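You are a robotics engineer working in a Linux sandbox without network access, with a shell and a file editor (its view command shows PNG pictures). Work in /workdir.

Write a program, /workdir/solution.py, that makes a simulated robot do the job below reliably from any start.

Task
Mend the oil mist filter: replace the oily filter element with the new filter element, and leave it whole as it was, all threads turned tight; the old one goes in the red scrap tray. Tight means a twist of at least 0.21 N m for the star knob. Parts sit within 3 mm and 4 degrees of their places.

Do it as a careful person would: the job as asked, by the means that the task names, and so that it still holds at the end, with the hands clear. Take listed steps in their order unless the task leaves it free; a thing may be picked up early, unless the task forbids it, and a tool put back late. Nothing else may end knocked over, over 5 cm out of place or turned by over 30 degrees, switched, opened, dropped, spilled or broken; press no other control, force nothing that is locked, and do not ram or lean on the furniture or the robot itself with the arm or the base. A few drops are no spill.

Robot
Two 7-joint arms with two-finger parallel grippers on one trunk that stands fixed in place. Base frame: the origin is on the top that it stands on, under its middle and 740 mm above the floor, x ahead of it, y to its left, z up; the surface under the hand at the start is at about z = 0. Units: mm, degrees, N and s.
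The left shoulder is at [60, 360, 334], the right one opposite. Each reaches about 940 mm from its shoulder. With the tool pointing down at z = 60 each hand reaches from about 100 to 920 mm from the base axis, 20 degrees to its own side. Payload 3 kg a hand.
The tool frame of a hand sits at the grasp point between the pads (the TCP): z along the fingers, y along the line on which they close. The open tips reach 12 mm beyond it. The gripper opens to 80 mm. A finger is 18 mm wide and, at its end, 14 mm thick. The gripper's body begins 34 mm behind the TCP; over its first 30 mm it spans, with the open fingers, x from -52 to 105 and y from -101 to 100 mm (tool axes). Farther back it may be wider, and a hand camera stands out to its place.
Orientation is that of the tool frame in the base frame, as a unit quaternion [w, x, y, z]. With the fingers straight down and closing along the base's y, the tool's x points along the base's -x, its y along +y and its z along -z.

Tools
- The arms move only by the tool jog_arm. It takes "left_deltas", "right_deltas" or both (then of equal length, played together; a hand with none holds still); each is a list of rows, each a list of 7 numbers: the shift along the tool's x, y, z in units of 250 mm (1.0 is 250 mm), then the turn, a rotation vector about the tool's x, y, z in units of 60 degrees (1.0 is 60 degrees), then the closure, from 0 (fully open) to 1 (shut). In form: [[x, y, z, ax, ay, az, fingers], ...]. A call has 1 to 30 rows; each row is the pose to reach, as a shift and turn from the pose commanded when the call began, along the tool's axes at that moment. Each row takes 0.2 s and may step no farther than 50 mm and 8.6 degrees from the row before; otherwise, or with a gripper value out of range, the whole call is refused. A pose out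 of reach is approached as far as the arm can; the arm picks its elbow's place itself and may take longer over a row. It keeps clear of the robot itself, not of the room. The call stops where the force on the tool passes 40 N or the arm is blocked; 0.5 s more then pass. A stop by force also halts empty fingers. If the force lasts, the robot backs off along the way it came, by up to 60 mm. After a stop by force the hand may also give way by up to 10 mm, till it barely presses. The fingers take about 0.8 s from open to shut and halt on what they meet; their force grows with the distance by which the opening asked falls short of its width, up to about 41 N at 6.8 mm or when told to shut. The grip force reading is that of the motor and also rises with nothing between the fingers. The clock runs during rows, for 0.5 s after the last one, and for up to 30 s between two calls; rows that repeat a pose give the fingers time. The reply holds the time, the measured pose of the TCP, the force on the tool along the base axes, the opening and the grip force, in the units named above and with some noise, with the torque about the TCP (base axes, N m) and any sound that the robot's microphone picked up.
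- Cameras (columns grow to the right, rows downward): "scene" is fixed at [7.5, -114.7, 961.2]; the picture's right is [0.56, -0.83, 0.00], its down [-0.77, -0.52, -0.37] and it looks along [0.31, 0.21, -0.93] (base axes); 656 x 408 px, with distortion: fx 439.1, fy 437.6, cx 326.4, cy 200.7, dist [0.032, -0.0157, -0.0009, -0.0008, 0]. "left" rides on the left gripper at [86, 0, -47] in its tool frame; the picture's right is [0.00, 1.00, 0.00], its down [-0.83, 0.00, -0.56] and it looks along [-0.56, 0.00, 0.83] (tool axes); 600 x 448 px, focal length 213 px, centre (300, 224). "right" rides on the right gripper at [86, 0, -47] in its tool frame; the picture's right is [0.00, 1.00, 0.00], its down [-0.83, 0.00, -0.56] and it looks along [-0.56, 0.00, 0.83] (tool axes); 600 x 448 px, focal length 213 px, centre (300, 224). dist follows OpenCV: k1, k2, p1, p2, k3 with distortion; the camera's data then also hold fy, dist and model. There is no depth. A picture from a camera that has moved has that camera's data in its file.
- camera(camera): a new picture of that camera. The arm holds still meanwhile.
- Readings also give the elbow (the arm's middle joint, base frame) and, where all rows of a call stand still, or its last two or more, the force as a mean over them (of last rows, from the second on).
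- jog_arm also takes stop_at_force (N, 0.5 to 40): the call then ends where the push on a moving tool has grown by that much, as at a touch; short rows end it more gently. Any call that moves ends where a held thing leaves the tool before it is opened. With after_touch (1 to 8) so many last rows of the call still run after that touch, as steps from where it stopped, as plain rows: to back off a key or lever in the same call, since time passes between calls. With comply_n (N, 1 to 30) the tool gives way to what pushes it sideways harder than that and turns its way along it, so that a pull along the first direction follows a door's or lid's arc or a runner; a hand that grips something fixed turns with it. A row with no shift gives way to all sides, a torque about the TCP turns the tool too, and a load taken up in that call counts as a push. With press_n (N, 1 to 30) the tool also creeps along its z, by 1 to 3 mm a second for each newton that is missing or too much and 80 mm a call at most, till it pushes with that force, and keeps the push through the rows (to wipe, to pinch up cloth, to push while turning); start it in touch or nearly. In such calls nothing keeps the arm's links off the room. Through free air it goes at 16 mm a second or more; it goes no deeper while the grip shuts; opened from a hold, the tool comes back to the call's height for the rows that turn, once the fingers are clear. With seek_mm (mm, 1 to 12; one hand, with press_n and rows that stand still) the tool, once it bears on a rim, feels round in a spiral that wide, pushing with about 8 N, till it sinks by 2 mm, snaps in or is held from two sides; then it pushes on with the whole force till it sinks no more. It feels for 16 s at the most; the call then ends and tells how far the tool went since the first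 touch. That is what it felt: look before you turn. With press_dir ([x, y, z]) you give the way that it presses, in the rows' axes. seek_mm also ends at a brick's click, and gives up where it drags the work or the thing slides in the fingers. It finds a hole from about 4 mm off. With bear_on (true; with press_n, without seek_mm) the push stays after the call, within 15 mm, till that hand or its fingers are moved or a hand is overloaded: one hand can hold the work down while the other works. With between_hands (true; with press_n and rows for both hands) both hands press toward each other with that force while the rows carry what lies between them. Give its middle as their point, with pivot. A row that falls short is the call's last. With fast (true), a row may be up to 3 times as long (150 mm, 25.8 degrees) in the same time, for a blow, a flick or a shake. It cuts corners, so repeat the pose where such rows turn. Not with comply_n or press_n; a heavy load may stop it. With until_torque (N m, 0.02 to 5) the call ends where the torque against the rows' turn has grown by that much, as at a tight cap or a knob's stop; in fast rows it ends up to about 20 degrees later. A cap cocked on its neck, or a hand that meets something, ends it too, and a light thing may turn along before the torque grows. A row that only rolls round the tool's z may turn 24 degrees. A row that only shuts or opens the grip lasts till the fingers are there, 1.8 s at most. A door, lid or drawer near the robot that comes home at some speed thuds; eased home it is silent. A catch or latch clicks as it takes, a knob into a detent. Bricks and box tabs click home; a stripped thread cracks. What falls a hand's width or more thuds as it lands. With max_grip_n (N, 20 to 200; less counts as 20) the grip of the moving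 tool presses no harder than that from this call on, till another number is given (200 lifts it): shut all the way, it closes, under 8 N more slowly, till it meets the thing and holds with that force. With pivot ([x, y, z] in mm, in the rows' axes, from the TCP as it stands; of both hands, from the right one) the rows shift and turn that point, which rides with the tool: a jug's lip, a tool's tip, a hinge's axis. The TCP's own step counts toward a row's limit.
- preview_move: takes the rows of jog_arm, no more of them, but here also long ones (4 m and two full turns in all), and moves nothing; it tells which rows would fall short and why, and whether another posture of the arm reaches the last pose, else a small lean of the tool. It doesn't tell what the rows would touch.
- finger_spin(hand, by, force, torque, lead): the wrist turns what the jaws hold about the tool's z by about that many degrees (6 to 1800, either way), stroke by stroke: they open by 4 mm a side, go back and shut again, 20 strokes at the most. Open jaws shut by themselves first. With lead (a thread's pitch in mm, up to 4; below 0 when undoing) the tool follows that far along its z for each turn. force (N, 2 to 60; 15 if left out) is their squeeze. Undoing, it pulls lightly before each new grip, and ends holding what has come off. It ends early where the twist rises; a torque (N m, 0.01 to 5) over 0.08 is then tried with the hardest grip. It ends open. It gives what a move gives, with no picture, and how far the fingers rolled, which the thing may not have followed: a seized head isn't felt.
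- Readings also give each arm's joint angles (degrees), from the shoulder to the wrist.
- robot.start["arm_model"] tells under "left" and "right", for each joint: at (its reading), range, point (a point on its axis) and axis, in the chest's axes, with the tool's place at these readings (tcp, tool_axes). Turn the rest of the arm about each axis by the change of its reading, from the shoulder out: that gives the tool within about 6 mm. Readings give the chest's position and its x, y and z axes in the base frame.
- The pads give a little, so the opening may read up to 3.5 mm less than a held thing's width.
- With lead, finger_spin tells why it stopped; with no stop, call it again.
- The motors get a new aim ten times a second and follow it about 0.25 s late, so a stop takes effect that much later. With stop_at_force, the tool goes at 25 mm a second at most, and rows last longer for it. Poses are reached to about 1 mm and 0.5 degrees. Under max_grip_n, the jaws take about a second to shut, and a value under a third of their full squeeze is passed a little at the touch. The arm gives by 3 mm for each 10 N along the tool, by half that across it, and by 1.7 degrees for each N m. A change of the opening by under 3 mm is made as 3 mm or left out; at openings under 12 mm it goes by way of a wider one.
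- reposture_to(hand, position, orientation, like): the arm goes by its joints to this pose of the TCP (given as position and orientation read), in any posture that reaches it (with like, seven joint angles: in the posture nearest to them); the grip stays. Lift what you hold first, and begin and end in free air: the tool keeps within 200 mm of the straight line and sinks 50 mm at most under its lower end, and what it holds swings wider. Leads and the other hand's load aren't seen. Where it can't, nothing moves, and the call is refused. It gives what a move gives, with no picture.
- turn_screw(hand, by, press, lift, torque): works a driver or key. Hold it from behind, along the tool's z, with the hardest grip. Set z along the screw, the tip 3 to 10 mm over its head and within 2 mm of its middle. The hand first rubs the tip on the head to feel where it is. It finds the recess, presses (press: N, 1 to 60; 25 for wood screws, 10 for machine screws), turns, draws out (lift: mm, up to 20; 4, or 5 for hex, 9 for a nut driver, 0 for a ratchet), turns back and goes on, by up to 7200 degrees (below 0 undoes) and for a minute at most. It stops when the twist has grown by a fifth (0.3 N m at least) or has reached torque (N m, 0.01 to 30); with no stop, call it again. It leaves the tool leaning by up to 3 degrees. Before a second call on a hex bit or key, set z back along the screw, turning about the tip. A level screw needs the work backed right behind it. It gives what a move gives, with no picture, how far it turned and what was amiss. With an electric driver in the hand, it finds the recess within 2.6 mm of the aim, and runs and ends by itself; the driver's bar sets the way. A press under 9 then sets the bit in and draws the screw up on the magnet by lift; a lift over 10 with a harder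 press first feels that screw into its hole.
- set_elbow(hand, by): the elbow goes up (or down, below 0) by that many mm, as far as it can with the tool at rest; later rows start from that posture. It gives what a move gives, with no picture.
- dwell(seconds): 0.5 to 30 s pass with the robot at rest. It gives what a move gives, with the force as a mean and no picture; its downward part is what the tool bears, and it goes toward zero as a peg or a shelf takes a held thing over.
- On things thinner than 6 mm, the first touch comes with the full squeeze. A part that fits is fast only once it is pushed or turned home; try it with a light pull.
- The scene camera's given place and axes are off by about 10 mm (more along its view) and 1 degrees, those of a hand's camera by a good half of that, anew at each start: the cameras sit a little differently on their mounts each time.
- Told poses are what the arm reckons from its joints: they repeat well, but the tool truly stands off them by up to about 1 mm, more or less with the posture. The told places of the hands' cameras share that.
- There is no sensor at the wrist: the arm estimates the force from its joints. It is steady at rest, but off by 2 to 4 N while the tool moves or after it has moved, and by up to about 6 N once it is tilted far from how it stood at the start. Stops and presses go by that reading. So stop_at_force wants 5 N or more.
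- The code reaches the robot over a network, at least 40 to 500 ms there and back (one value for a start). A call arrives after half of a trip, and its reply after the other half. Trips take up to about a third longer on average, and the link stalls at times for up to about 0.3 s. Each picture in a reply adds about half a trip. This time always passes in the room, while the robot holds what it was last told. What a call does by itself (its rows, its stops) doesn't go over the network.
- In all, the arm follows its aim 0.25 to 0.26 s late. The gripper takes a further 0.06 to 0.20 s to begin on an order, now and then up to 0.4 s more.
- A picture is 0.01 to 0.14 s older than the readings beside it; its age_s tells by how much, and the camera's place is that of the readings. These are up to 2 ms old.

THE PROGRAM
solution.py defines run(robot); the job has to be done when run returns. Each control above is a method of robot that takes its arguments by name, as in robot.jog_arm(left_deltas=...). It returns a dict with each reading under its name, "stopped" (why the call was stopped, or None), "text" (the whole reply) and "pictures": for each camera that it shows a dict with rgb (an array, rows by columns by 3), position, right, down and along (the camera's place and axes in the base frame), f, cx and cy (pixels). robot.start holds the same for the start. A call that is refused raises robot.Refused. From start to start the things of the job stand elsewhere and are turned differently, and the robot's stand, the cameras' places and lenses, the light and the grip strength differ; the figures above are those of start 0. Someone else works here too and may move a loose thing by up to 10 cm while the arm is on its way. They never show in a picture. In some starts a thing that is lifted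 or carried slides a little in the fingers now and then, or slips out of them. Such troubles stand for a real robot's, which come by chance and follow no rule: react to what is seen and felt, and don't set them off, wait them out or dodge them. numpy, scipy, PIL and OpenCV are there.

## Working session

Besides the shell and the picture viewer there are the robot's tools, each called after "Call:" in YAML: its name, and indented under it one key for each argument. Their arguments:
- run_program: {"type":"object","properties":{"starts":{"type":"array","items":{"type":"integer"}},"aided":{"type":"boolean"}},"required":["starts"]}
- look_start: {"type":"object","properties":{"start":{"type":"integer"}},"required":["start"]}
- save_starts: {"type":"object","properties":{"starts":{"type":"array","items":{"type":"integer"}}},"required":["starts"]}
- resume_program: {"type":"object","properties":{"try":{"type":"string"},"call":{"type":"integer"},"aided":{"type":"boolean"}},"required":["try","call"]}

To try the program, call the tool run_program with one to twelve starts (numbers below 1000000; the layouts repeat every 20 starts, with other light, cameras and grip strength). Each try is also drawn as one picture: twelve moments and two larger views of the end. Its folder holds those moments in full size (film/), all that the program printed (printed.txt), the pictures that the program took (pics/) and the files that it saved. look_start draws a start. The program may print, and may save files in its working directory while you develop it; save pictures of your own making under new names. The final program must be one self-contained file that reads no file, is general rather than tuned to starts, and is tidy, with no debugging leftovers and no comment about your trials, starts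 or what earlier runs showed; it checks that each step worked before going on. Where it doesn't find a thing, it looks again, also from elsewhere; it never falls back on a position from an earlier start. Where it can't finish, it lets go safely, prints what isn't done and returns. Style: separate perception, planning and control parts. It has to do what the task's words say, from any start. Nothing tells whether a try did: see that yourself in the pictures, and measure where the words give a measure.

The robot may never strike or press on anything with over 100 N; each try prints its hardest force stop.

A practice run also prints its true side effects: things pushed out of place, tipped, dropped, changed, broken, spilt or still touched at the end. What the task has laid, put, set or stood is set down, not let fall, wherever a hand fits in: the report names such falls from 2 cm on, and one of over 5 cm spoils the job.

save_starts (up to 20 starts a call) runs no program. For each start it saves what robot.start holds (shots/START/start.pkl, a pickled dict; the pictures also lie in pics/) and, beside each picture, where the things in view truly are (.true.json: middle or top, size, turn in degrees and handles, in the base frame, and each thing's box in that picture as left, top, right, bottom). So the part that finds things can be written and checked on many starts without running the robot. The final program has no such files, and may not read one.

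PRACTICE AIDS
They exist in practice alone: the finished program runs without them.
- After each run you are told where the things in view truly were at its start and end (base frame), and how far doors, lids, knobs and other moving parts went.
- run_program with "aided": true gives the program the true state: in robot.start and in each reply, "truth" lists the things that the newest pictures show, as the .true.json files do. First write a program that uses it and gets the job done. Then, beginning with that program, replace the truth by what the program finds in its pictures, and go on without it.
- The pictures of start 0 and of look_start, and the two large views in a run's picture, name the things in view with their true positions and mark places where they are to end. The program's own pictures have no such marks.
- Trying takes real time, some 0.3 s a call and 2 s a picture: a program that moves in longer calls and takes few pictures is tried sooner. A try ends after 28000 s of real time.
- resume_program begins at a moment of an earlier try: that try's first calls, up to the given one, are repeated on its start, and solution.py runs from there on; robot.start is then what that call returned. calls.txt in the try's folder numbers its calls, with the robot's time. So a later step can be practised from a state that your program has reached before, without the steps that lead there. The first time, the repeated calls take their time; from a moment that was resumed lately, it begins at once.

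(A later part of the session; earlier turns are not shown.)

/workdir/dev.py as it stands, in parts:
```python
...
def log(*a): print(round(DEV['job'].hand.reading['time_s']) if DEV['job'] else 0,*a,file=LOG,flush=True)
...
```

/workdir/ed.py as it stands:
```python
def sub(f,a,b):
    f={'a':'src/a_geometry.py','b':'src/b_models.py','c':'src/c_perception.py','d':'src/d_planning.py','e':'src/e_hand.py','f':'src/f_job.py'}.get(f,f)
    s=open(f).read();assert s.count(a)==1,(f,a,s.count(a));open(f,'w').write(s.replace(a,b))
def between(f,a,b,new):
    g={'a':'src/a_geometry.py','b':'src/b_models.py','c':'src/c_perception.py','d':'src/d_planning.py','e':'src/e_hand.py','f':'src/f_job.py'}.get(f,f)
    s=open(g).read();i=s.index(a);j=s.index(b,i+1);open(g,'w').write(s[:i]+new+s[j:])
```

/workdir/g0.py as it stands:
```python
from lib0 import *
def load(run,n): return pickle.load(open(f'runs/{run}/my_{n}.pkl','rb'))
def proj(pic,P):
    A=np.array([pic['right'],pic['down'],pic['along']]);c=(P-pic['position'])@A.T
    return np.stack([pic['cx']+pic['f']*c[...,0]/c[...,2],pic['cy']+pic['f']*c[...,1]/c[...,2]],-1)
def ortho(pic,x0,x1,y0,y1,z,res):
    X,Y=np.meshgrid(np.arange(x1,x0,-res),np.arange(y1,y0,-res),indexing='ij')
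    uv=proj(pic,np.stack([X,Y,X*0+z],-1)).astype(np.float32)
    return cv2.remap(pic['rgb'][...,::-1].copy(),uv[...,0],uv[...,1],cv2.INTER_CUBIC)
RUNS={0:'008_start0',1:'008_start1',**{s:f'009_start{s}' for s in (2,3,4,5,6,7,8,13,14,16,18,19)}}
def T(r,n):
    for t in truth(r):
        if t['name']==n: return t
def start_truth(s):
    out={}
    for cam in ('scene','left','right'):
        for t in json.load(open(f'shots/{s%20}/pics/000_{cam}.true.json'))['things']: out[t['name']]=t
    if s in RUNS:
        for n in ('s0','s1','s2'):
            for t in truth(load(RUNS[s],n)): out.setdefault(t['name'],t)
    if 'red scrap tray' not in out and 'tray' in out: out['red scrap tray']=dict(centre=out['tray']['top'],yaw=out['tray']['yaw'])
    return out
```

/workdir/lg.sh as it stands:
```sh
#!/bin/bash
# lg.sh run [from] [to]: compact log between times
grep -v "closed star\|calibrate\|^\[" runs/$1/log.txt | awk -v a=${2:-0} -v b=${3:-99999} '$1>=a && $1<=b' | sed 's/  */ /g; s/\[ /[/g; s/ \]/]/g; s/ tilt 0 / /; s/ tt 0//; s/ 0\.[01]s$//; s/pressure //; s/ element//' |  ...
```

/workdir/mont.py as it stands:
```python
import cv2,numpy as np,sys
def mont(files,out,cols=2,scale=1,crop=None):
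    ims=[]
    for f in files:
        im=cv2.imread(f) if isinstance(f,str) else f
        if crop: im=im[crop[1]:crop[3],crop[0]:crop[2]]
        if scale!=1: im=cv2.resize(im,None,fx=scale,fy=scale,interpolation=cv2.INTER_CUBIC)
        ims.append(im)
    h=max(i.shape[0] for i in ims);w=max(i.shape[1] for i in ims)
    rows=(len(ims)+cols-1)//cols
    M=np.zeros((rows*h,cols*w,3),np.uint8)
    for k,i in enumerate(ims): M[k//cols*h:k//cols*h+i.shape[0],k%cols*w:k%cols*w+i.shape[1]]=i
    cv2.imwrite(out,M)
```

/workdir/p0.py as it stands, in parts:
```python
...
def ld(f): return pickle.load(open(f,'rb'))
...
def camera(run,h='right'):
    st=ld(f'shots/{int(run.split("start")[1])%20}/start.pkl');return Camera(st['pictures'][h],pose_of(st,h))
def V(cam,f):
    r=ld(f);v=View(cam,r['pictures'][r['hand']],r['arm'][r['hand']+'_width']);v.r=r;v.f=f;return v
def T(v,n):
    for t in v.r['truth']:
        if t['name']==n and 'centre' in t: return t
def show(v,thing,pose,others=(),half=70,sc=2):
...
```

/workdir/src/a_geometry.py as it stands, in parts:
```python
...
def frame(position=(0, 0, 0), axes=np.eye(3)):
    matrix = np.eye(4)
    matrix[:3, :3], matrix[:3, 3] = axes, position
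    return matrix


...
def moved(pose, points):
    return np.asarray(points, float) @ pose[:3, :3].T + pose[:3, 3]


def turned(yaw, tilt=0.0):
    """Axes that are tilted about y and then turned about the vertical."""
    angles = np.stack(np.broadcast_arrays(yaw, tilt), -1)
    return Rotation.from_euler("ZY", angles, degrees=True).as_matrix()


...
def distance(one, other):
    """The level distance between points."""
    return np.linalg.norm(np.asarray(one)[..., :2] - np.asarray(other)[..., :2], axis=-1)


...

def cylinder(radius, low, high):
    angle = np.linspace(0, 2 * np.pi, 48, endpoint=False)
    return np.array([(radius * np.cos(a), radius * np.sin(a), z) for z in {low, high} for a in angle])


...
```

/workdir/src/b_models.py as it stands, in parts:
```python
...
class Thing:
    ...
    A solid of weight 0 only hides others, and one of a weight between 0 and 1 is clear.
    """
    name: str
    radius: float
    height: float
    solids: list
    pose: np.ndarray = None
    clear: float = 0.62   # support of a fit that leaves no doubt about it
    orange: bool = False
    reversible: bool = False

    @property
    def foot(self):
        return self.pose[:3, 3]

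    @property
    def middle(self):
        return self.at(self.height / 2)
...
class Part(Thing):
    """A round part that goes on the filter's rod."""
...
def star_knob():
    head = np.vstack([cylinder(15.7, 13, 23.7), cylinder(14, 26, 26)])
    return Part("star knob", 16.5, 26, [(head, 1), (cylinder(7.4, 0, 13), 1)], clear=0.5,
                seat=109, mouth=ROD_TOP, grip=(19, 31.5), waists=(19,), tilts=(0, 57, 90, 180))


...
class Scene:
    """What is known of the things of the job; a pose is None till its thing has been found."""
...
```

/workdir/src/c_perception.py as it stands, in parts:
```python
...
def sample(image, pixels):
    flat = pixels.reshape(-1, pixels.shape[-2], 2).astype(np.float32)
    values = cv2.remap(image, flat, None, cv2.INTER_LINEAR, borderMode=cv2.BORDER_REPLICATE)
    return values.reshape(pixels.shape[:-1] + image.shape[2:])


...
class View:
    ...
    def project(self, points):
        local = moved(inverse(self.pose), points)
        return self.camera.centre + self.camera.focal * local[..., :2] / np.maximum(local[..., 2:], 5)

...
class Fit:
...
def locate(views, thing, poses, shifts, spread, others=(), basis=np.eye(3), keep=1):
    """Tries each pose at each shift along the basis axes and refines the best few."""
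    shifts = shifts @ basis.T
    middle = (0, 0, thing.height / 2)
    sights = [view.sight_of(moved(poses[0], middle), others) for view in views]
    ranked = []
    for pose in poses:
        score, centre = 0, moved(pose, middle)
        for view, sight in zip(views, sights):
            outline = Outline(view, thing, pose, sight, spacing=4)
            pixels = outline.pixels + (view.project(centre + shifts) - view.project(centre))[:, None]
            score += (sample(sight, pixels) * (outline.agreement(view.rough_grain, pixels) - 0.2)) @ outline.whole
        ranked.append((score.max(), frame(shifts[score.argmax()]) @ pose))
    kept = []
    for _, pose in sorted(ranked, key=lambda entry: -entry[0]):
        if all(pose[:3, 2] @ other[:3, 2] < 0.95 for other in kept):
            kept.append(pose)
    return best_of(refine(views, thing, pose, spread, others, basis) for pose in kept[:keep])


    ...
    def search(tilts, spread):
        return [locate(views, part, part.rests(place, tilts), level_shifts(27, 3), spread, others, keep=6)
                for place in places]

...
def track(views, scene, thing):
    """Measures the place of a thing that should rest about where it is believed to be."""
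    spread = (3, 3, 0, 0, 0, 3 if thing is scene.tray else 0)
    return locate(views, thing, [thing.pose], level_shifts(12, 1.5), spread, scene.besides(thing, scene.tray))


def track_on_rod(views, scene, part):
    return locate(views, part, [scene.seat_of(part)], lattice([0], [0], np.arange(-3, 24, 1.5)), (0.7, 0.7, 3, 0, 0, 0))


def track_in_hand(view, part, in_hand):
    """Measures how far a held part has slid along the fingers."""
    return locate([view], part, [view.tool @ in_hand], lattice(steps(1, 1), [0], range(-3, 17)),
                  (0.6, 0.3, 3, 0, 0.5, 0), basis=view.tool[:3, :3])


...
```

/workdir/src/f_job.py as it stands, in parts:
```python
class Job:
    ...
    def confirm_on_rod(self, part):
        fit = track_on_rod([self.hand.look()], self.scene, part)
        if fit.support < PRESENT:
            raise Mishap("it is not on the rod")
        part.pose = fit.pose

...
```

Call:
run_program:
  starts: [40,42,46,47,55,59]
  aided: true

```text
start 40: the program ran to its end; ended at 1118 s after 518 calls; force stops 0; side effects: none; picture: runs/031_start40/film.png
truly, at the start (base frame, mm): new filter element middle [329.0, 192.0, 28.0], turned 135.0 degrees; pressure disc middle [260.0, 0.0, 95.0], turned -90.0 degrees; filter dome middle [260.0, 0.0, 72.0], turned -90.0 degrees; star knob middle [260.0, 0.0, 122.0], turned -90.0 degrees; oily filter element middle [260.0, 0.0, 62.0], turned -90.0 degrees; filter leaflet middle [529.0, -18.0, 133.0], turned -100.0 degrees
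truly, at the end (base frame, mm): new filter element middle [260.0, 0.0, 62.0], turned 121.0 degrees; pressure disc middle [260.0, 1.0, 95.0], turned -104.0 degrees; filter dome middle [259.0, -1.0, 72.0], turned -92.0 degrees; star knob middle [260.0, 0.0, 122.0], turned 116.0 degrees; oily filter element middle [314.0, -166.0, 32.0], turned -173.0 degrees; tray top [291.0, -182.0, 4.0], turned -116.0 degrees; filter leaflet middle [529.0, -18.0, 133.0], turned -100.0 degrees; red scrap tray middle [291.0, -182.0, 14.0], turned -116.0 degrees
DROP pressure disc lift [259.  -0. 144.]
The pressure disc: x.
DROP new element lift [329. 192.  95.]
The new element: x.
DROP new element go [306. 129. 165.]
The new element: x.
DROP pressure disc lift [119.  79.  62.]
The pressure disc: x.
DROP dome lift [219. 160. 106.]
The dome: x.
tighten -0.07 True
cpu 49

start 42: the program ran to its end; ended at 1340 s after 693 calls; force stops 0; side effects: none; picture: runs/031_start42/film.png
truly, at the start (base frame, mm): new filter element middle [405.0, 126.0, 28.0], turned -73.0 degrees; pressure disc middle [310.0, 50.0, 95.0], turned -90.0 degrees; filter dome middle [310.0, 50.0, 72.0], turned -90.0 degrees; star knob middle [310.0, 50.0, 122.0], turned -90.0 degrees; oily filter element middle [310.0, 50.0, 62.0], turned -90.0 degrees; filter leaflet middle [617.0, 140.0, 133.0], turned -88.0 degrees; red scrap tray middle [385.0, -138.0, 14.0], turned -68.0 degrees; yellow sensor middle [420.0, -482.0, 46.0], turned -90.0 degrees; adapter flange middle [335.0, -425.0, 15.0], turned -90.0 degrees
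truly, at the end (base frame, mm): new filter element middle [310.0, 51.0, 62.0], turned -1.0 degrees; pressure disc middle [310.0, 50.0, 95.0], turned -91.0 degrees; filter dome middle [311.0, 50.0, 72.0], turned -87.0 degrees; star knob middle [310.0, 50.0, 122.0], turned 138.0 degrees; oily filter element middle [390.0, -156.0, 32.0], turned -10.0 degrees; tray top [391.0, -154.0, 4.0], turned -71.0 degrees; red scrap tray middle [391.0, -154.0, 14.0], turned -71.0 degrees; filter leaflet middle [617.0, 140.0, 133.0], turned -88.0 degrees
DROP star knob lift [310.  50. 160.]
The star knob: x.
DROP star knob go [310.  50. 165.]
The star knob: x.
DROP dome lift [310.  50. 148.]
The dome: x.
DROP pressure disc lift [310.  50. 144.]
The pressure disc: x.
DROP oily element lift [309.  50. 128.]
The oily element: x.
DROP oily element go [321.  32. 193.]
The oily element: x.
DROP new element lift [404. 126.  95.]
The new element: x.
The new element: it is not where it was expected.
DROP pressure disc lift [170.  90.  62.]
The pressure disc: x.
tighten -0.0 True
cpu 84

start 46: the program ran to its end; ended at 1005 s after 540 calls; force stops 0; side effects: none; picture: runs/031_start46/film.png
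truly, at the start (base frame, mm): new filter element middle [164.0, 195.0, 28.0], turned -46.0 degrees; pressure disc middle [260.0, 100.0, 95.0], turned -90.0 degrees; filter dome middle [260.0, 100.0, 72.0], turned -90.0 degrees; star knob middle [260.0, 100.0, 122.0], turned -90.0 degrees; oily filter element middle [260.0, 100.0, 62.0], turned -90.0 degrees; tray top [149.0, -49.0, 4.0], turned -62.0 degrees; filter leaflet middle [524.0, 59.0, 133.0], turned -96.0 degrees
truly, at the end (base frame, mm): new filter element middle [260.0, 100.0, 62.0], turned -80.0 degrees; pressure disc middle [261.0, 100.0, 95.0], turned -93.0 degrees; filter dome middle [260.0, 100.0, 72.0], turned -88.0 degrees; star knob middle [260.0, 100.0, 122.0], turned 121.0 degrees; oily filter element middle [152.0, -49.0, 32.0], turned -67.0 degrees; tray top [149.0, -49.0, 4.0], turned -62.0 degrees; filter leaflet middle [524.0, 59.0, 133.0], turned -96.0 degrees; red scrap tray middle [149.0, -49.0, 14.0], turned -62.0 degrees
DROP dome lift [260. 100. 138.]
The dome: x.
The new element: it is not where it was expected.
DROP new element lift [ 98. 219.  84.]
The new element: x.
tighten -0.01 True
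cpu 51

start 47: the program ran to its end; ended at 933 s after 525 calls; force stops 0; side effects: mf old was dropped, not set down; picture: runs/031_start47/film.png
truly, at the start (base frame, mm): new filter element middle [421.0, 133.0, 28.0], turned -171.0 degrees; pressure disc middle [310.0, 50.0, 95.0], turned -90.0 degrees; filter dome middle [310.0, 50.0, 72.0], turned -90.0 degrees; star knob middle [310.0, 50.0, 122.0], turned -90.0 degrees; oily filter element middle [310.0, 50.0, 62.0], turned -90.0 degrees; tray top [306.0, -141.0, 4.0], turned -106.0 degrees; filter leaflet middle [610.0, 64.0, 133.0], turned -94.0 degrees
truly, at the end (base frame, mm): new filter element middle [310.0, 50.0, 62.0], turned -53.0 degrees; pressure disc middle [310.0, 50.0, 95.0], turned -90.0 degrees; filter dome middle [310.0, 51.0, 72.0], turned -88.0 degrees; star knob middle [310.0, 50.0, 122.0], turned -55.0 degrees; oily filter element middle [308.0, -116.0, 32.0], turned -107.0 degrees; tray top [306.0, -141.0, 4.0], turned -106.0 degrees; red scrap tray middle [306.0, -141.0, 14.0], turned -106.0 degrees; filter leaflet middle [610.0, 64.0, 133.0], turned -94.0 degrees
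DROP star knob lift [310.  50. 160.]
The star knob: x.
DROP dome lift [310.  50. 139.]
The dome: x.
DROP oily element go [ 309. -116.  164.]
The oily element: x.
DROP new element lift [421. 133.  96.]
The new element: x.
DROP star knob go [310.  51. 164.]
The star knob: x.
tighten 0.07 True
cpu 46

start 55: the program ran to its end; ended at 991 s after 512 calls; force stops 0; side effects: none; picture: runs/031_start55/film.png
truly, at the start (base frame, mm): new filter element middle [342.0, 266.0, 28.0], turned -14.0 degrees; pressure disc middle [310.0, 100.0, 95.0], turned -90.0 degrees; filter dome middle [310.0, 100.0, 72.0], turned -90.0 degrees; star knob middle [310.0, 100.0, 122.0], turned -90.0 degrees; oily filter element middle [310.0, 100.0, 62.0], turned -90.0 degrees; tray top [205.0, -93.0, 4.0], turned -121.0 degrees; filter leaflet middle [536.0, -12.0, 133.0], turned -72.0 degrees
truly, at the end (base frame, mm): new filter element middle [310.0, 100.0, 62.0], turned 2.0 degrees; pressure disc middle [311.0, 100.0, 95.0], turned -50.0 degrees; filter dome middle [309.0, 100.0, 72.0], turned -88.0 degrees; star knob middle [310.0, 100.0, 122.0], turned 117.0 degrees; oily filter element middle [198.0, -75.0, 32.0], turned -56.0 degrees; tray top [205.0, -93.0, 4.0], turned -122.0 degrees; filter leaflet middle [536.0, -12.0, 133.0], turned -72.0 degrees; red scrap tray middle [205.0, -93.0, 14.0], turned -122.0 degrees
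DROP dome lift [310. 100. 148.]
The dome: x.
DROP oily element lift [310. 100. 128.]
The oily element: x.
DROP pressure disc lift [ 329. -160.   62.]
The pressure disc: x.
DROP dome lift [169. 119. 106.]
The dome: x.
DROP star knob lift [370. -81.  59.]
The star knob: x.
tighten -0.15 True
cpu 42

start 59: the program ran to its end; ended at 1390 s after 645 calls; force stops 0; side effects: mf old was dropped, not set down; picture: runs/031_start59/film.png
truly, at the start (base frame, mm): new filter element middle [220.0, 158.0, 28.0], turned 49.0 degrees; pressure disc middle [310.0, 50.0, 95.0], turned -90.0 degrees; filter dome middle [310.0, 50.0, 72.0], turned -90.0 degrees; star knob middle [310.0, 50.0, 122.0], turned -90.0 degrees; oily filter element middle [310.0, 50.0, 62.0], turned -90.0 degrees; tray top [181.0, -93.0, 4.0], turned -68.0 degrees; filter leaflet middle [552.0, 153.0, 133.0], turned -71.0 degrees
truly, at the end (base frame, mm): new filter element middle [310.0, 50.0, 62.0], turned 33.0 degrees; pressure disc middle [310.0, 50.0, 95.0], turned -89.0 degrees; filter dome middle [311.0, 50.0, 72.0], turned -88.0 degrees; star knob middle [310.0, 50.0, 122.0], turned -114.0 degrees; oily filter element middle [192.0, -51.0, 32.0], turned -82.0 degrees; tray top [181.0, -93.0, 4.0], turned -68.0 degrees; filter leaflet middle [552.0, 153.0, 133.0], turned -71.0 degrees; red scrap tray middle [181.0, -93.0, 14.0], turned -68.0 degrees
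DROP star knob lift [310.  50. 159.]
The star knob: x.
DROP dome lift [310.  50. 149.]
The dome: x.
DROP oily element go [187. -65. 164.]
The oily element: x.
DROP pressure disc lift [350. 190.  62.]
The pressure disc: x.
DROP dome lift [ 471. -131.  106.]
The dome: x.
The star knob: the fingers did not close on it as they should.
tighten -0.02 True
cpu 109
```

```bash
cd /workdir; ./lg.sh 031_start42 | grep -A34 "DROP oily element go" | cut -c1-200; echo ------; ./lg.sh 031_start59 | grep -A200 "DROP dome lift \[471" | grep -v straighten | cut -c1-200 | head -50
```

```text
------
```

```bash
cd /workdir; grep -n "DROP" runs/031_start42/log.txt runs/031_start59/log.txt | cut -c1-120; ./lg.sh 031_start42 560 800 | grep -v straighten | cut -c1-220
```

```text
runs/031_start42/log.txt:24:297 DROP star knob lift [309.8  50.1 159.8]
runs/031_start42/log.txt:32:361 DROP star knob go [309.5  50.3 164.8]
runs/031_start42/log.txt:47:464 DROP dome lift [309.9  49.9 148.4]
runs/031_start42/log.txt:59:533 DROP pressure disc lift [309.7  49.6 143.5]
runs/031_start42/log.txt:74:624 DROP oily element lift [309.3  49.8 127.6]
runs/031_start42/log.txt:85:693 DROP oily element go [320.7  31.5 193.4]
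runs/031_start42/log.txt:110:862 DROP new element lift [404.5 126.2  95.3]
runs/031_start42/log.txt:134:1036 DROP pressure disc lift [169.6  90.4  61.8]
runs/031_start59/log.txt:27:338 DROP star knob lift [310.   49.7 159.4]
runs/031_start59/log.txt:56:626 DROP dome lift [310.2  50.  148.6]
runs/031_start59/log.txt:78:756 DROP oily element go [186.6 -65.2 164.5]
runs/031_start59/log.txt:94:867 DROP pressure disc lift [350.2 189.7  62.1]
runs/031_start59/log.txt:110:966 DROP dome lift [ 470.6 -131.   106.2]
565 feel 107.0 False [309.9 50.1 107.2] [0.4, 1.8, 0.5]
569 closed disc 16.5 [309.9 50. 107.2] 33.0
572 choose right [169.8 90. 22. 121.3 0.] 45
591 feel 10.0 True [169.7 90.9 21.9] [0.0, 0.6, 1.0]
607 #40 track disc sup 0.75 ev 47 [169.8 90.4 10.] err [-0.2 0.4 0.]
607 choose right [388.9 -139.2 59. 78.9 0.] 26
611 #41 track_on_rod oily sup 0.68 ev 69 [309.6 50.8 60.2] err [-0.4 0.8 -1.8]
617 feel 89.0 False [309.9 50.4 88.8] [0.2, 0.5, 0.9]
620 closed oily 42.0 [309.9 50.3 88.9] 32.8
624 DROP oily lift [309.3 49.8 127.6]
663 #44 track_on_rod oily sup 0.72 ev 161 [310.8 50.1 61.8] err [-0.2 0.1 -0.2]
663 #44 find_anyhow oily sup 0.72 ev 161 [310.8 50.1 61.8] err [-0.2 0.1 -0.2] 6.4s
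663 choose right [388.9 -139.2 59. 78.9 0.] 26
676 #45 track_on_rod oily sup 0.68 ev 69 [310.6 51. 59.9] err [-0.4 1. -2.1]
682 feel 89.0 False [310. 49.6 88.9] [-0.5, 1.5, 1.6]
686 closed oily 42.0 [310. 49.6 88.9] 32.8
689 choose right [388.9 -139.2 59. 78.9 0.] 26
693 DROP oily go [320.7 31.5 193.4]
720 #48 track_on_rod oily sup -0.04 ev -120 [309.7 49.5 56.2] err [-74.3 105.5 28.2]
720 #48 find_anyhow oily sup 0.82 ev 202 [383.3 -57.1 28.] err [-0.7 -1.1 0.] 5.8s
750 #51 track_on_rod oily sup 0.00 ev -136 [310.4 50.4 64.7] err [-73.6 106.4 36.7]
750 #51 find_anyhow oily sup 0.83 ev 183 [383.7 -56.6 28.] err [-0.3 -0.6 0.] 5.5s
750 choose right [388.9 -139.2 59. 78.9 0.] 26
750 choose right [383.7 -56.6 55. 90. 0.] 26 43 True
766 #52 track oily sup 0.76 ev 67 [383.7 -56.4 28.] err [-0.3 -0.4 0.]
771 #53 track oily sup 0.75 ev 100 [383.7 -56.3 28.] err [-0.3 -0.3 0.]
777 feel 55.0 False [383.6 -56. 55.] [-0.2, -0.3, 1.0]
780 closed oily 43.4 [383.6 -56.1 55.1] 32.7
782 choose right [388.9 -139.2 59. 78.9 0.] 26
787 #54 track scrap tray sup 0.84 ev 103 [391.1 -153.2 14.] err [0.1 0.8 0.]
```

```bash
cd /workdir; ./lg.sh 031_start59 830 1230 | grep -v "straighten\|track_on_rod" | cut -c1-200
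```

```text
830 feel 84 True [310.7 50.3 89.3] [1.1, -0.5, 0.3]
834 choose right [350.6 189.5 22. 15. 0.] 14 16.5 True
844 #56 track disc sup 0.81 ev 52 [351. 189.6 10.] err [1. -0.4 0.]
850 #57 track disc sup 0.83 ev 76 [350.9 189.8 10.] err [0.9 -0.2 0.]
858 feel 22.0 False [350.5 189.9 21.9] [0.9, 0.5, -0.3]
863 closed disc 16.6 [350.5 189.9 21.9] 33.8
867 DROP disc lift [350.2 189.7 62.1]
889 #60 find_anyhow disc sup 0.87 ev 134 [349.9 189.6 10.] err [-0.1 -0.4 0.] 4.8s
889 choose right [349.9 189.6 22. 15. 0.] 14 16.5 True
907 #61 track disc sup 0.82 ev 52 [350.3 189.8 10.] err [0.3 -0.2 0.]
913 #62 track disc sup 0.82 ev 74 [350.5 189.9 10.] err [0.5 -0.1 0.]
918 feel 22.0 False [350.3 189.9 22.3] [0.4, 1.3, -0.2]
922 closed disc 16.6 [350.2 189.8 21.9] 34.2
930 #63 track_in_hand disc sup 0.83 ev 50 [309.6 50.5 155.2] err [-0.4 0.5 0.2]
937 feel 102 True [310.4 49.9 106.8] [2.2, 0.8, 0.2]
942 choose right [470.7 -130.5 66. 75. 0.] 26 57.5 True
951 #65 track dome sup 0.82 ev 73 [470.8 -130.8 38.] err [-0.2 -0.8 0.]
956 #66 track dome sup 0.82 ev 96 [470.7 -130.8 38.] err [-0.3 -0.8 0.]
961 feel 66.0 False [470.8 -130.9 65.9] [1.8, 1.5, 0.5]
963 closed dome 57.0 [470.7 -130.9 65.9] 20.1
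966 DROP dome lift [470.6 -131. 106.2]
1000 #69 find_anyhow dome sup 0.87 ev 186 [470.6 -131.1 38.] err [0.6 -0.1 0.] 5.4s
1000 choose right [470.6 -131.1 66. 75. 0.] 26 57.5 True
1018 #70 track dome sup 0.82 ev 73 [470.8 -131. 38.] err [0.8 0. 0.]
1023 #71 track dome sup 0.84 ev 99 [470.5 -131. 38.] err [0.5 0. 0.]
1029 feel 66.0 False [470.9 -130.9 65.7] [2.3, 0.0, 1.2]
1031 closed dome 57.0 [470.9 -130.9 65.8] 19.9
1038 #72 track_in_hand dome sup 0.83 ev 80 [310.4 49.2 183.6] err [0.4 0.2 0.6]
1054 feel 95 True [310.7 50. 100.1] [1.1, 1.3, 1.3]
1058 choose right [368.1 -89.1 19. 90. 0.] 26 31.5 True
1065 #74 track star knob sup 0.50 ev 13 [368.8 -90.1 13.] err [2.8 -1.1 -3.] tt 90
1072 #75 track star knob sup 0.34 ev 6 [368.7 -90.6 13.] err [2.7 -1.6 -3.] tt 90
1081 feel 19.0 False [369.3 -90.5 18.7] [0.7, 0.6, 1.4]
1115 #78 find_anyhow star knob sup 0.59 ev 43 [369.4 -89.1 15.7] tilt 90 err [0.4 -0.1 -0.3] tt 90 4.4s
1115 choose right [333.6 -91.1 19.9 -15. 55.] 55
1115 choose right [375.4 -89.4 19.7 177.7 -30.] -37 31.4 False
1125 #79 track star knob sup 0.58 ev 24 [369.3 -89.1 15.7] tilt 90 err [0.3 -0.1 -0.3] tt 90
1131 #80 track star knob sup 0.43 ev 14 [373.1 -90.1 15.7] tilt 90 err [4.1 -1.1 -0.3] tt 90
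1136 feel 19.7 False [375.6 -88.9 19.8] [1.5, 4.8, 0.6]
1141 choose right [333.6 -91.1 19.9 -15. 55.] 55
1159 feel 7.9 True [334. -90.9 20.3] [3.3, 3.5, 1.7]
1187 #83 find_anyhow star knob sup 0.63 ev 41 [332.2 -90.5 13.] err [0.2 -0.5 0.] 4.7s
1187 choose right [332.2 -90.5 19. 120. 0.] 25 31.5 True
1201 #84 track star knob sup 0.53 ev 15 [332.2 -90.3 13.] err [0.2 -0.3 0.]
1207 #85 track star knob sup 0.56 ev 23 [332.4 -91. 13.] err [0.4 -1. 0.]
1212 feel 19.0 False [332.3 -90.8 18.9] [2.1, 0.8, -0.5]
1226 #86 track_in_hand star knob sup 0.53 ev 21 [309.6 48.9 158.9] err [-0.4 -1.1 -0.1]
```

```bash
cd /workdir; ./lg.sh 031_start59 335 625 | grep -v "straighten\|track_on_rod" | cut -c1-200
```

```text
338 DROP star knob lift [310. 49.7 159.4]
360 #25 find_anyhow star knob sup 0.41 ev 23 [310.6 48.9 128.9] tilt 16 err [0.6 -1.1 0.9] 16.9s
396 #28 find_anyhow star knob sup 0.46 ev 23 [309. 49.4 131.6] tilt 10 err [-1. -0.6 3.6] 11.6s
431 #31 find_anyhow star knob sup 0.50 ev 20 [310. 51.7 126.6] tilt 30 err [-0. 1.7 -1.4] 8.8s
492 #34 find_anyhow star knob sup 0.45 ev 30 [310.3 48.6 128.5] tilt 12 err [0.3 -1.4 0.5] 16.5s
492 choose right [350.3 -90.2 19. -17.1 30.] 55
492 choose right [311.4 49.1 131.8 118.2 0.] -32 31.39651257956737 False
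528 #35 track star knob sup 0.42 ev 11 [308.7 52.5 126.6] tilt 30 err [-1.3 2.5 -1.4]
533 #36 track star knob sup 0.36 ev 7 [308.2 53. 126.6] tilt 30 err [-1.8 3. -1.4]
542 feel 131.8 False [310.1 49.9 131.6] [0.2, 2.0, 0.3]
547 choose right [350.3 -90.2 19. -17.1 30.] 55
572 feel 7.0 True [350.9 -90.1 18.] [1.7, 2.2, 1.1]
603 #39 find_anyhow star knob sup 0.59 ev 36 [368.1 -89.1 13.] err [2.1 -0.1 -3.] tt 90 4.6s
620 feel 100.0 False [310.2 49.9 100.1] [2.2, -0.1, 0.5]
622 closed dome 57.0 [310.2 49.8 100.1] 19.9
```

```bash
cd /workdir; grep -h "track_on_rod star\|find_anyhow star" runs/031_start59/log.txt | cut -c1-130 | head -14; grep -h -A8 "DROP star knob" runs/02[5-8]_*/log.txt runs/031_start4*/log.txt | grep "track_on_rod star\|find_anyhow star" | cut -c1-130; cat p5.py
```

```text
170 #22 track_on_rod star knob sup 0.37 ev 9 [310.2  49.6 122.1] tilt 0 err [ 0.2 -0.4  0.1] tt 0 0.0s
360 #25 track_on_rod star knob sup 0.39 ev 19 [310.   49.5 128.3] tilt 0 err [-0.  -0.5  0.3] tt 0 0.1s
360 #25 find_anyhow star knob sup 0.41 ev 23 [310.6  48.9 128.9] tilt 16 err [ 0.6 -1.1  0.9] tt 0 16.9s
396 #28 track_on_rod star knob sup 0.44 ev 20 [309.9  49.6 130.4] tilt 0 err [-0.1 -0.4  2.4] tt 0 0.1s
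396 #28 find_anyhow star knob sup 0.46 ev 23 [309.   49.4 131.6] tilt 10 err [-1.  -0.6  3.6] tt 0 11.6s
431 #31 track_on_rod star knob sup 0.48 ev 18 [310.7  49.1 127.9] tilt 0 err [ 0.7 -0.9 -0.1] tt 0 0.1s
431 #31 find_anyhow star knob sup 0.50 ev 20 [310.   51.7 126.6] tilt 30 err [-0.   1.7 -1.4] tt 0 8.8s
492 #34 track_on_rod star knob sup 0.44 ev 29 [310.   49.5 128.4] tilt 0 err [ 0.  -0.5  0.4] tt 0 0.1s
492 #34 find_anyhow star knob sup 0.45 ev 30 [310.3  48.6 128.5] tilt 12 err [ 0.3 -1.4  0.5] tt 0 16.5s
603 #39 track_on_rod star knob sup 0.00 ev -67 [309.8  49.5 145.7] tilt 0 err [-56.2 138.5 129.7] tt 90 0.1s
603 #39 find_anyhow star knob sup 0.59 ev 36 [368.1 -89.1  13. ] tilt 0 err [ 2.1 -0.1 -3. ] tt 90 4.6s
1115 #78 track_on_rod star knob sup 0.01 ev -54 [310.1  49.8 141.2] tilt 0 err [-58.9 138.8 125.2] tt 90 0.1s
1115 #78 find_anyhow star knob sup 0.59 ev 43 [369.4 -89.1  15.7] tilt 90 err [ 0.4 -0.1 -0.3] tt 90 4.4s
1187 #83 track_on_rod star knob sup 0.09 ev -47 [310.8  49.4 144.5] tilt 0 err [-21.2 139.4 131.5] tt 0 0.1s
280 #22 find_anyhow star knob sup 0.59 ev 54 [260.  -99.6 128. ] tilt 3 err [ 0.   0.4 -0. ] tt 0 9.9s
299 #23 track_on_rod star knob sup 0.50 ev 21 [ 259.6 -100.1  128.2] tilt 0 err [-0.4 -0.1  0.2] tt 0 0.0s
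909 #75 find_anyhow star knob sup 0.60 ev 56 [260.5 -99.9 127.7] tilt 11 err [ 0.5  0.1 -1.3] tt 0 9.1s
356 #25 find_anyhow star knob sup 0.58 ev 53 [261.2  99.8 127.5] tilt 10 err [ 1.2 -0.2 -0.5] tt 0 8.4s
292 #22 track_on_rod star knob sup 0.57 ev 52 [259.6 -99.7 128.1] tilt 0 err [-0.4  0.3  0.1] tt 0 0.1s
292 #22 find_anyhow star knob sup 0.57 ev 52 [259.6 -99.7 128.1] tilt 0 err [-0.4  0.3  0.1] tt 0 4.6s
307 #23 track_on_rod star knob sup 0.50 ev 20 [ 259.4 -100.3  128.3] tilt 0 err [-0.6 -0.3  0.3] tt 0 0.0s
964 #75 track_on_rod star knob sup 0.63 ev 61 [259.7 -99.9 128. ] tilt 0 err [-0.3  0.1 -1. ] tt 0 0.1s
964 #75 find_anyhow star knob sup 0.63 ev 61 [259.7 -99.9 128. ] tilt 0 err [-0.3  0.1 -1. ] tt 0 4.5s
979 #76 track_on_rod star knob sup 0.45 ev 16 [260.  -99.5 128.2] tilt 0 err [-0.   0.5 -0.8] tt 0 0.0s
339 #22 track_on_rod star knob sup 0.54 ev 46 [260.6 100.  128. ] tilt 0 err [0.6 0.  0. ] tt 0 0.1s
339 #22 find_anyhow star knob sup 0.54 ev 46 [260.6 100.  128. ] tilt 0 err [0.6 0.  0. ] tt 0 3.7s
352 #23 track_on_rod star knob sup 0.41 ev 13 [260.6  99.6 128.3] tilt 0 err [ 0.6 -0.4  0.3] tt 0 0.1s
789 #65 track_on_rod star knob sup 0.15 ev -28 [259.8  -0.1 117.3] tilt 0 err [146.8 -58.1 104.3] tt 180 0.1s
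789 #65 find_anyhow star knob sup 0.69 ev 66 [111.7  58.4  13. ] tilt 180 err [-1.3  0.4  0. ] tt 180 3.9s
816 #68 track_on_rod star knob sup 0.08 ev -37 [260.7   0.8 142.9] tilt 0 err [147.7 -57.2 129.9] tt 180 0.1s
816 #68 find_anyhow star knob sup 0.68 ev 69 [112.4  58.2  13. ] tilt 180 err [-0.6  0.2  0. ] tt 180 5.1s
866 #73 track_on_rod star knob sup 0.23 ev -9 [259.9  -0.1 116.6] tilt 0 err [-118.1  126.9  103.6] tt 180 0.1s
866 #73 find_anyhow star knob sup 0.67 ev 42 [ 379.  -127.4   13. ] tilt 180 err [ 1.  -0.4  0. ] tt 180 4.3s
894 #76 track_on_rod star knob sup 0.10 ev -30 [259.5  -0.1 121.8] tilt 0 err [-118.5  126.9  108.8] tt 180 0.1s
894 #76 find_anyhow star knob sup 0.65 ev 59 [ 377.5 -126.7   13. ] tilt 180 err [-0.5  0.3  0. ] tt 180 4.9s
857 #71 track_on_rod star knob sup -0.02 ev -44 [309.8 100.4 144.1] tilt 0 err [ -79.2 -140.6  131.1] tt 0 0.1s
857 #71 find_anyhow star knob sup 0.66 ev 46 [388.6 240.9  13. ] tilt 0 err [-0.4 -0.1  0. ] tt 0 5.2s
328 #22 track_on_rod star knob sup 0.58 ev 54 [309.6  50.  127.5] tilt 0 err [-0.4 -0.  -0.5] tt 0 0.1s
328 #22 find_anyhow star knob sup 0.58 ev 54 [309.6  50.  127.5] tilt 0 err [-0.4 -0.  -0.5] tt 0 4.6s
341 #23 track_on_rod star knob sup 0.52 ev 24 [309.9  49.8 128.2] tilt 0 err [-0.1 -0.2  0.2] tt 0 0.0s
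400 #26 track_on_rod star knob sup 0.61 ev 60 [310.   49.8 127.5] tilt 0 err [-0.  -0.2 -0.5] tt 0 0.1s
400 #26 find_anyhow star knob sup 0.61 ev 60 [310.   49.8 127.5] tilt 0 err [-0.  -0.2 -0.5] tt 0 4.9s
413 #27 track_on_rod star knob sup 0.54 ev 26 [310.   49.9 128.2] tilt 0 err [ 0.  -0.1  0.2] tt 0 0.0s
286 #22 track_on_rod star knob sup 0.54 ev 47 [309.6  50.6 128.2] tilt 0 err [-0.4  0.6  0.2] tt 0 0.1s
286 #22 find_anyhow star knob sup 0.54 ev 47 [309.6  50.6 128.2] tilt 0 err [-0.4  0.6  0.2] tt 0 4.6s
298 #23 track_on_rod star knob sup 0.45 ev 17 [310.2  50.2 127.9] tilt 0 err [ 0.2  0.2 -0.1] tt 0 0.0s
692 #58 track_on_rod star knob sup 0.56 ev 50 [309.6  50.4 127.9] tilt 0 err [-0.4  0.4 -0.1] tt 0 0.1s
692 #58 find_anyhow star knob sup 0.56 ev 50 [309.6  50.4 127.9] tilt 0 err [-0.4  0.4 -0.1] tt 0 4.7s
705 #59 track_on_rod star knob sup 0.49 ev 22 [310.4  50.3 128. ] tilt 0 err [0.4 0.3 0. ] tt 0 0.0s
from p0 import *
from multiprocessing import Pool
NM={'star knob':'star knob','dome':'filter dome','pressure disc':'pressure disc','oily element':'oily filter element','new element':'new filter element'}
def groups(pat):
    out=[]
    for d in sorted(glob.glob('runs/'+pat)):
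        run=os.path.basename(d);fs=files(run);g=[]
        for f in fs+['x']:
            if 'look_around' in f and len(g)<3: g.append(f)
            else:
                if len(g)==3: out.append((run,g))
                g=[f] if 'look_around' in f else []
    return out
def setup(run,g):
    r=ld(g[0]);cam=camera(run,r['hand']);cam.mount=r['mount'];cam.told=r['told'];vs=[V(cam,f) for f in g]
    sc=Scene();sc.surroundings=np.load(f'runs/{run}/surr.npy')
    for t in [sc.base,sc.tray]+sc.parts: t.pose=r['poses'].get(t.name)
    miss=[p for p in sc.parts if p.pose is None]
    return vs,sc,(miss[0] if len(miss)==1 else None)
def one(a):
    run,g=a;vs,sc,part=setup(run,g)
    if part is None: return
    t=next(filter(None,(T(v,NM[part.name]) for v in vs[::-1])),None)
    out=[]
    for thr in THR:
        t0=time.time();fit=find_anyhow(vs,sc,part);part.pose=fit.pose
        out.append(f"s{fit.support:.2f} e{fit.evidence:.0f} tilt {part.tilt:.0f} err {np.linalg.norm(part.middle-t['centre']) if t else -1:.1f} {time.time()-t0:.0f}s");part.pose=None
    return f"{run[2:]} {g[0].split('my_')[1][:3]} {part.name[-7:]} tt {t and t['tilt']} z {t and t['centre'][2]} | "+' | '.join(out)
THR=(0,)
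if __name__=='__main__':
    with Pool(2) as p:
        for s in p.imap(one,groups('02[456]_*')):
            if s: print(s,flush=True)
```

```bash
cd /workdir; cat > q7.py <<'E'
exec(open('p0.py').read())
run='031_start59';sc=Scene();ims=[]
for n in (23,24,25,37,38,39):
    f=glob.glob(f'runs/{run}/my_{n:03d}*.pkl')[0];r=ld(f);cam=camera(run,r['hand']);cam.mount=r['mount'];cam.told=r['told'];v=V(cam,f)
    t=T(v,'star knob');print(t)
    pose=frame(np.array(t['centre'])-(0,0,13))
    ims.append(show(v,sc.knob,pose,half=40,sc=4))
cv2.imwrite('v/a.png',np.vstack([np.hstack(ims[:3]),np.hstack(ims[3:])]))
E
python q7.py
```

```text
{'name': 'star knob', 'centre': [310.0, 50.0, 128.0], 'size': [33.0, 33.0, 26.0], 'yaw': 148.0, 'tilt': 0, 'foot_top_z': [115.0, 141.0]}
{'name': 'star knob', 'centre': [310.0, 50.0, 128.0], 'size': [33.0, 33.0, 26.0], 'yaw': 148.0, 'tilt': 0, 'foot_top_z': [115.0, 141.0]}
{'name': 'star knob', 'centre': [310.0, 50.0, 128.0], 'size': [33.0, 33.0, 26.0], 'yaw': 148.0, 'tilt': 0, 'foot_top_z': [115.0, 141.0]}
{'name': 'star knob', 'centre': [366.0, -89.0, 16.0], 'size': [33.0, 33.0, 26.0], 'yaw': 85.0, 'tilt': 90, 'foot_top_z': [-4.0, 36.0]}
{'name': 'star knob', 'centre': [366.0, -89.0, 16.0], 'size': [33.0, 33.0, 26.0], 'yaw': 85.0, 'tilt': 90, 'foot_top_z': [-4.0, 36.0]}
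{'name': 'star knob', 'centre': [366.0, -89.0, 16.0], 'size': [33.0, 33.0, 26.0], 'yaw': 85.0, 'tilt': 90, 'foot_top_z': [-4.0, 36.0]}
```

View /workdir/v/a.png

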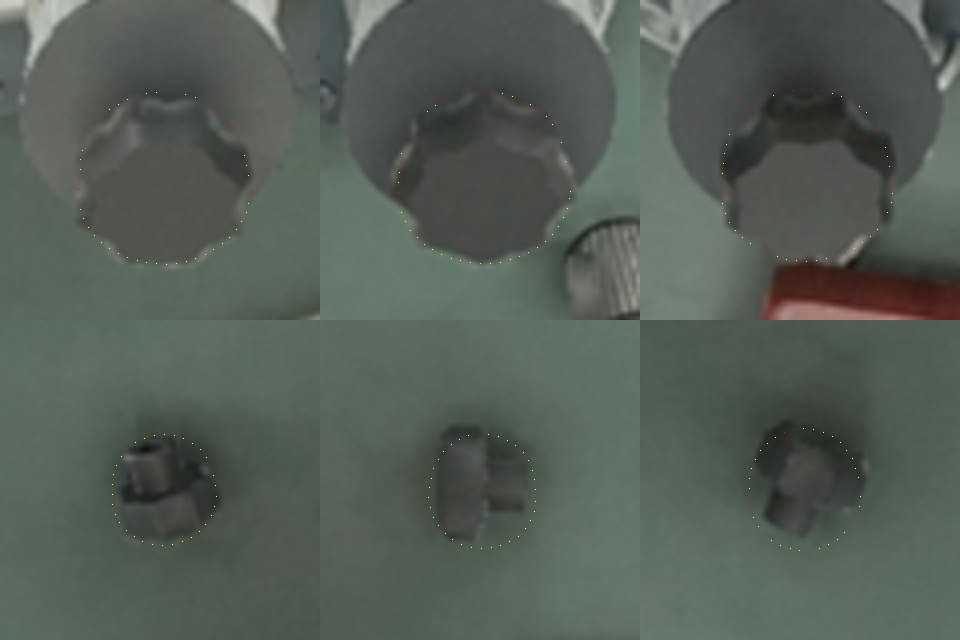

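```bash
cd /workdir; cat > q7.py <<'E'
exec(open('p0.py').read())
sc=Scene();ims=[]
fs=[f for r in ('031_start59','031_start55','029_start5','029_start14') for f in glob.glob(f'runs/{r}/my_*confirm_on_rod.pkl')]
out=[]
for f in sorted(fs):
    run=f.split('/')[1];r=ld(f);cam=camera(run,r['hand']);cam.mount=r['mount'];cam.told=r['told'];v=V(cam,f)
    t=T(v,'star knob')
    if not t or t['centre'][2]<120 or len(out)>=6: continue
    c=r['poses']['filter'][:2,3];g=np.arange(-22,22,0.14)
    X,Y=np.meshgrid(g,g);P=np.stack([c[0]+X,c[1]+Y,X*0+t['foot_top_z'][1]],-1)
    im=sample(r['pictures'][r['hand']]['rgb'][...,::-1].copy(),v.project(P)).astype(float)
    im=(255*np.clip((im-im.min())/(np.percentile(im,97)-im.min()),0,1)**0.7).astype(np.uint8)
    for rad in (12,14,16.5): 
        for a in range(0,360,5): cv2.circle(im,(int(157+rad/0.14*np.cos(np.radians(a))),int(157+rad/0.14*np.sin(np.radians(a)))),0,(0,255,255))
    out.append(im);print(t['yaw'],t['foot_top_z'])
cv2.imwrite('v/a.png',np.vstack([np.hstack(out[:3]),np.hstack(out[3:6])]))
E
python q7.py; grep -h "track_on_rod star" runs/02[2-9]*/log.txt runs/03*/log.txt | python -c "
import sys,re,numpy as np
a=[];b=[]
for l in sys.stdin:
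    m=re.search(r'sup (\S+).*err \[(.*)\]',l)
    if m:(a if np.linalg.norm(np.array(m[2].split(),float))<5 else b).append(float(m[1]))
print(len(a),sorted(a)[:14],np.median(a),len(b),sorted(b)[-5:])"
```

```text
-90.0 [109.0, 135.0]
110.0 [109.0, 135.0]
-90.0 [109.0, 135.0]
139.0 [109.0, 135.0]
-90.0 [109.0, 135.0]
117.0 [109.0, 135.0]
89 [0.37, 0.37, 0.38, 0.38, 0.39, 0.39, 0.41, 0.41, 0.41, 0.42, 0.42, 0.42, 0.43, 0.43] 0.49 13 [0.08, 0.09, 0.1, 0.15, 0.23]
```

View /workdir/v/a.png

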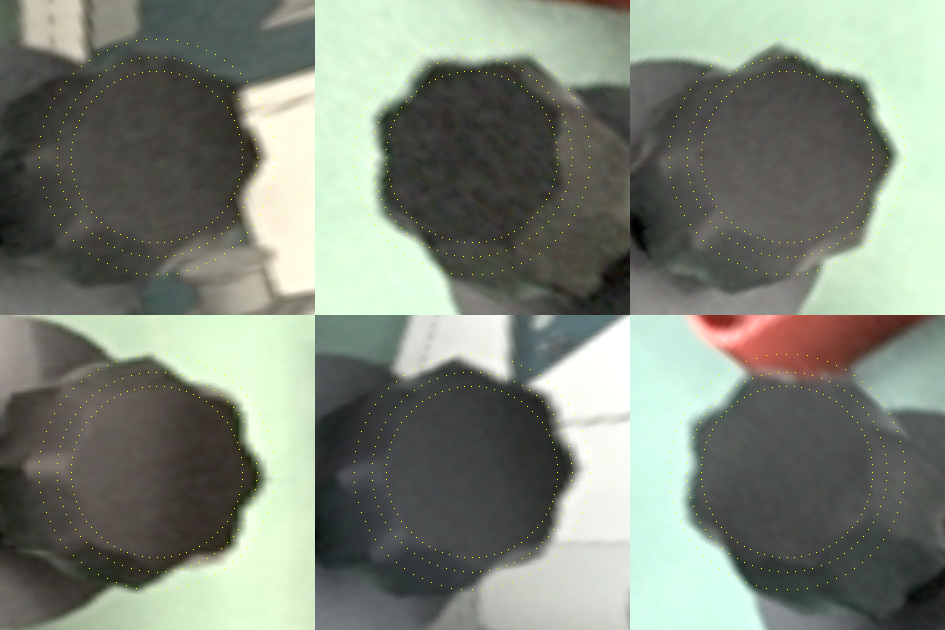

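```bash
cd /workdir; cp -r src src_bak7; cat > /tmp/e.py <<'E'
from ed import *
sub('a','''def cylinder(radius, low, high):
    angle = np.linspace(0, 2 * np.pi, 48, endpoint=False)''','''def cylinder(radius, low, high, sides=48):
    angle = np.linspace(0, 2 * np.pi, sides, endpoint=False)''')
sub('b','''    orange: bool = False
''','''    spins: tuple = (0,)   # turns about its own axis that look different
    orange: bool = False
''')
sub('b','''    head = np.vstack([cylinder(15.7, 13, 23.7), cylinder(14, 26, 26)])
    return Part("star knob", 16.5, 26, [(head, 1), (cylinder(7.4, 0, 13), 1)], clear=0.5,
''','''    head = np.vstack([cylinder(16.3, 13, 23.7, 8), cylinder(14.3, 26, 26, 8)])
    return Part("star knob", 16.5, 26, [(head, 1), (cylinder(7.4, 0, 13), 1)], clear=0.5, spins=(0, 11, 22, 34),
''')
sub('c','''    for pose in poses:
        score, centre''','''    for pose in (pose @ frame(axes=turned(spin)) for pose in poses for spin in thing.spins):
        score, centre''')
E
PYTHONPATH=. python /tmp/e.py; cat > p7.py <<'E'
from p0 import *
import re
from multiprocessing import Pool
def cases(kinds,name='star knob'):
    for lg in sorted(glob.glob('runs/02[3-9]_*/log.txt')+glob.glob('runs/03*/log.txt')):
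        run=lg.split('/')[1];L=open(lg).read()
        for m in re.finditer(r'#(\d+) (\w+) '+name+r' sup',L):
            n=int(m[1]);f=glob.glob(f'runs/{run}/my_{n:03d}_*.pkl')[0]
            if m[2] in kinds and (m[2]=='find_anyhow')==('look_around' in f or 'survey' in f): yield run,n,m[2]
def setup(run,ns):
    fs=[glob.glob(f'runs/{run}/my_{n:03d}_*.pkl')[0] for n in ns];fs=[f for f in fs if f.split('_',3)[3]==fs[-1].split('_',3)[3]]
    r=ld(fs[-1]);cam=camera(run,r['hand']);cam.mount=r['mount'];cam.told=r['told'];vs=[V(cam,f) for f in fs]
    sc=Scene();sc.surroundings=np.load(f'runs/{run}/surr.npy')
    for t in [sc.base,sc.tray]+sc.parts: t.pose=r['poses'].get(t.name)
    return vs,sc
def knob(R,top,spins,sides=8,z=23.7):
    k=star_knob();k.solids[0]=(np.vstack([cylinder(R,13,z,sides),cylinder(top,26,26,sides)]),1);k.spins=spins;return k
VAR=[lambda:knob(15.7,14,(0,),48),lambda:knob(16.3,14.3,(0,11,22,34)),lambda:knob(16,14,(0,11,22,34)),lambda:knob(16,14,(0,15,30)),lambda:knob(15.7,13.7,(0,11,22,34)),lambda:knob(16,14,tuple(range(0,45,5)))]
def one(a):
    run,n,kind=a;vs,sc=setup(run,[n]);t=T(vs[0],'star knob');out=[]
    if not t: return
    p0=sc.knob.pose
    for mk in VAR:
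        k=mk();k.pose=p0;sc.parts[0]=sc.knob=k
        fit=track_on_rod(vs,sc,k) if kind=='track_on_rod' else track(vs,sc,k) if kind=='track' else track_in_hand(vs[0],k,frame((0,0,19),turned(0,180)))
        e=moved(fit.pose,(0,0,13))-t['centre'];out.append((fit.support,np.hypot(*e[:2]),abs(e[2])))
    tilt=np.degrees(np.arccos(np.clip(p0[2,2],-1,1))) if kind=='track' else 0
    ok=(kind!='track' or (distance(moved(p0,(0,0,13)),t['centre'])<12 and abs(tilt-t['tilt'])<15)) and out[0][1]<8
    return kind,ok,out
if __name__=='__main__':
    with Pool(2) as p: R=[r for r in p.map(one,list(cases(('track_on_rod','track','track_in_hand')))) if r]
    np.set_printoptions(precision=2)
    for kind in ('track_on_rod','track','track_in_hand'):
        a=np.array([o for k,ok,o in R if k==kind and ok]);b=np.array([o for k,ok,o in R if k==kind and not ok])
        print(kind,len(a),len(b),'\n min sup',a[...,0].min(0),'\n p10',np.percentile(a[...,0],10,axis=0),'\n median',np.median(a[...,0],0),'\n xy rms',np.sqrt((a[...,1]**2).mean(0)),'max',a[...,1].max(0),'\n z max',a[...,2].max(0))
        if len(b): print(' false',b[...,0])
E
OMP_NUM_THREADS=1 python p7.py
```

```text
track_on_rod 75 0 
 min sup [0.37 0.37 0.41 0.4  0.41 0.41] 
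 p10 [0.41 0.48 0.5  0.47 0.48 0.49] 
 median [0.49 0.55 0.55 0.55 0.55 0.56] 
 xy rms [0.62 0.57 0.56 0.56 0.67 0.55] max [1.45 1.4  1.12 1.15 1.4  1.15] 
 z max [0.8  1.1  1.55 1.24 2.08 1.61]
track 136 22 
 min sup [0.37 0.39 0.39 0.36 0.38 0.38] 
 p10 [0.47 0.5  0.47 0.47 0.47 0.49] 
 median [0.55 0.6  0.59 0.59 0.57 0.61] 
 xy rms [1.07 0.91 1.13 0.99 1.23 1.07] max [4.27 4.5  4.76 4.76 5.03 4.76] 
 z max [1.32 1.32 1.32 1.32 1.32 1.32]
 false [[0.57 0.65 0.65 0.61 0.64 0.65]
 [0.5  0.59 0.62 0.59 0.6  0.62]
 [0.57 0.6  0.58 0.59 0.57 0.6 ]
 [0.48 0.46 0.5  0.48 0.51 0.49]
 [0.55 0.6  0.57 0.59 0.58 0.58]
 [0.51 0.59 0.62 0.61 0.58 0.61]
 [0.55 0.55 0.54 0.58 0.58 0.58]
 [0.55 0.6  0.59 0.63 0.59 0.63]
 [0.5  0.5  0.48 0.48 0.51 0.49]
 [0.24 0.24 0.28 0.26 0.24 0.26]
 [0.56 0.61 0.61 0.61 0.63 0.61]
 [0.55 0.59 0.65 0.65 0.66 0.65]
 [0.43 0.44 0.45 0.44 0.46 0.45]
 [0.4  0.4  0.41 0.39 0.39 0.41]
 [0.35 0.31 0.32 0.31 0.27 0.31]
 [0.33 0.33 0.31 0.33 0.3  0.31]
 [0.17 0.21 0.19 0.22 0.2  0.21]
 [0.06 0.07 0.06 0.07 0.07 0.07]
 [0.42 0.38 0.34 0.34 0.34 0.34]
 [0.36 0.39 0.39 0.41 0.38 0.38]
 [0.5  0.46 0.44 0.44 0.4  0.44]
 [0.34 0.33 0.35 0.32 0.32 0.34]]
track_in_hand 30 0 
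 min sup [0.51 0.59 0.58 0.58 0.58 0.58] 
 p10 [0.53 0.62 0.63 0.64 0.64 0.64] 
 median [0.61 0.69 0.7  0.7  0.7  0.7 ] 
 xy rms [1.04 0.99 0.94 0.94 0.84 0.94] max [1.99 1.74 1.69 1.66 1.86 1.72] 
 z max [1.46 1.38 1.59 1.66 1.82 1.57]
```

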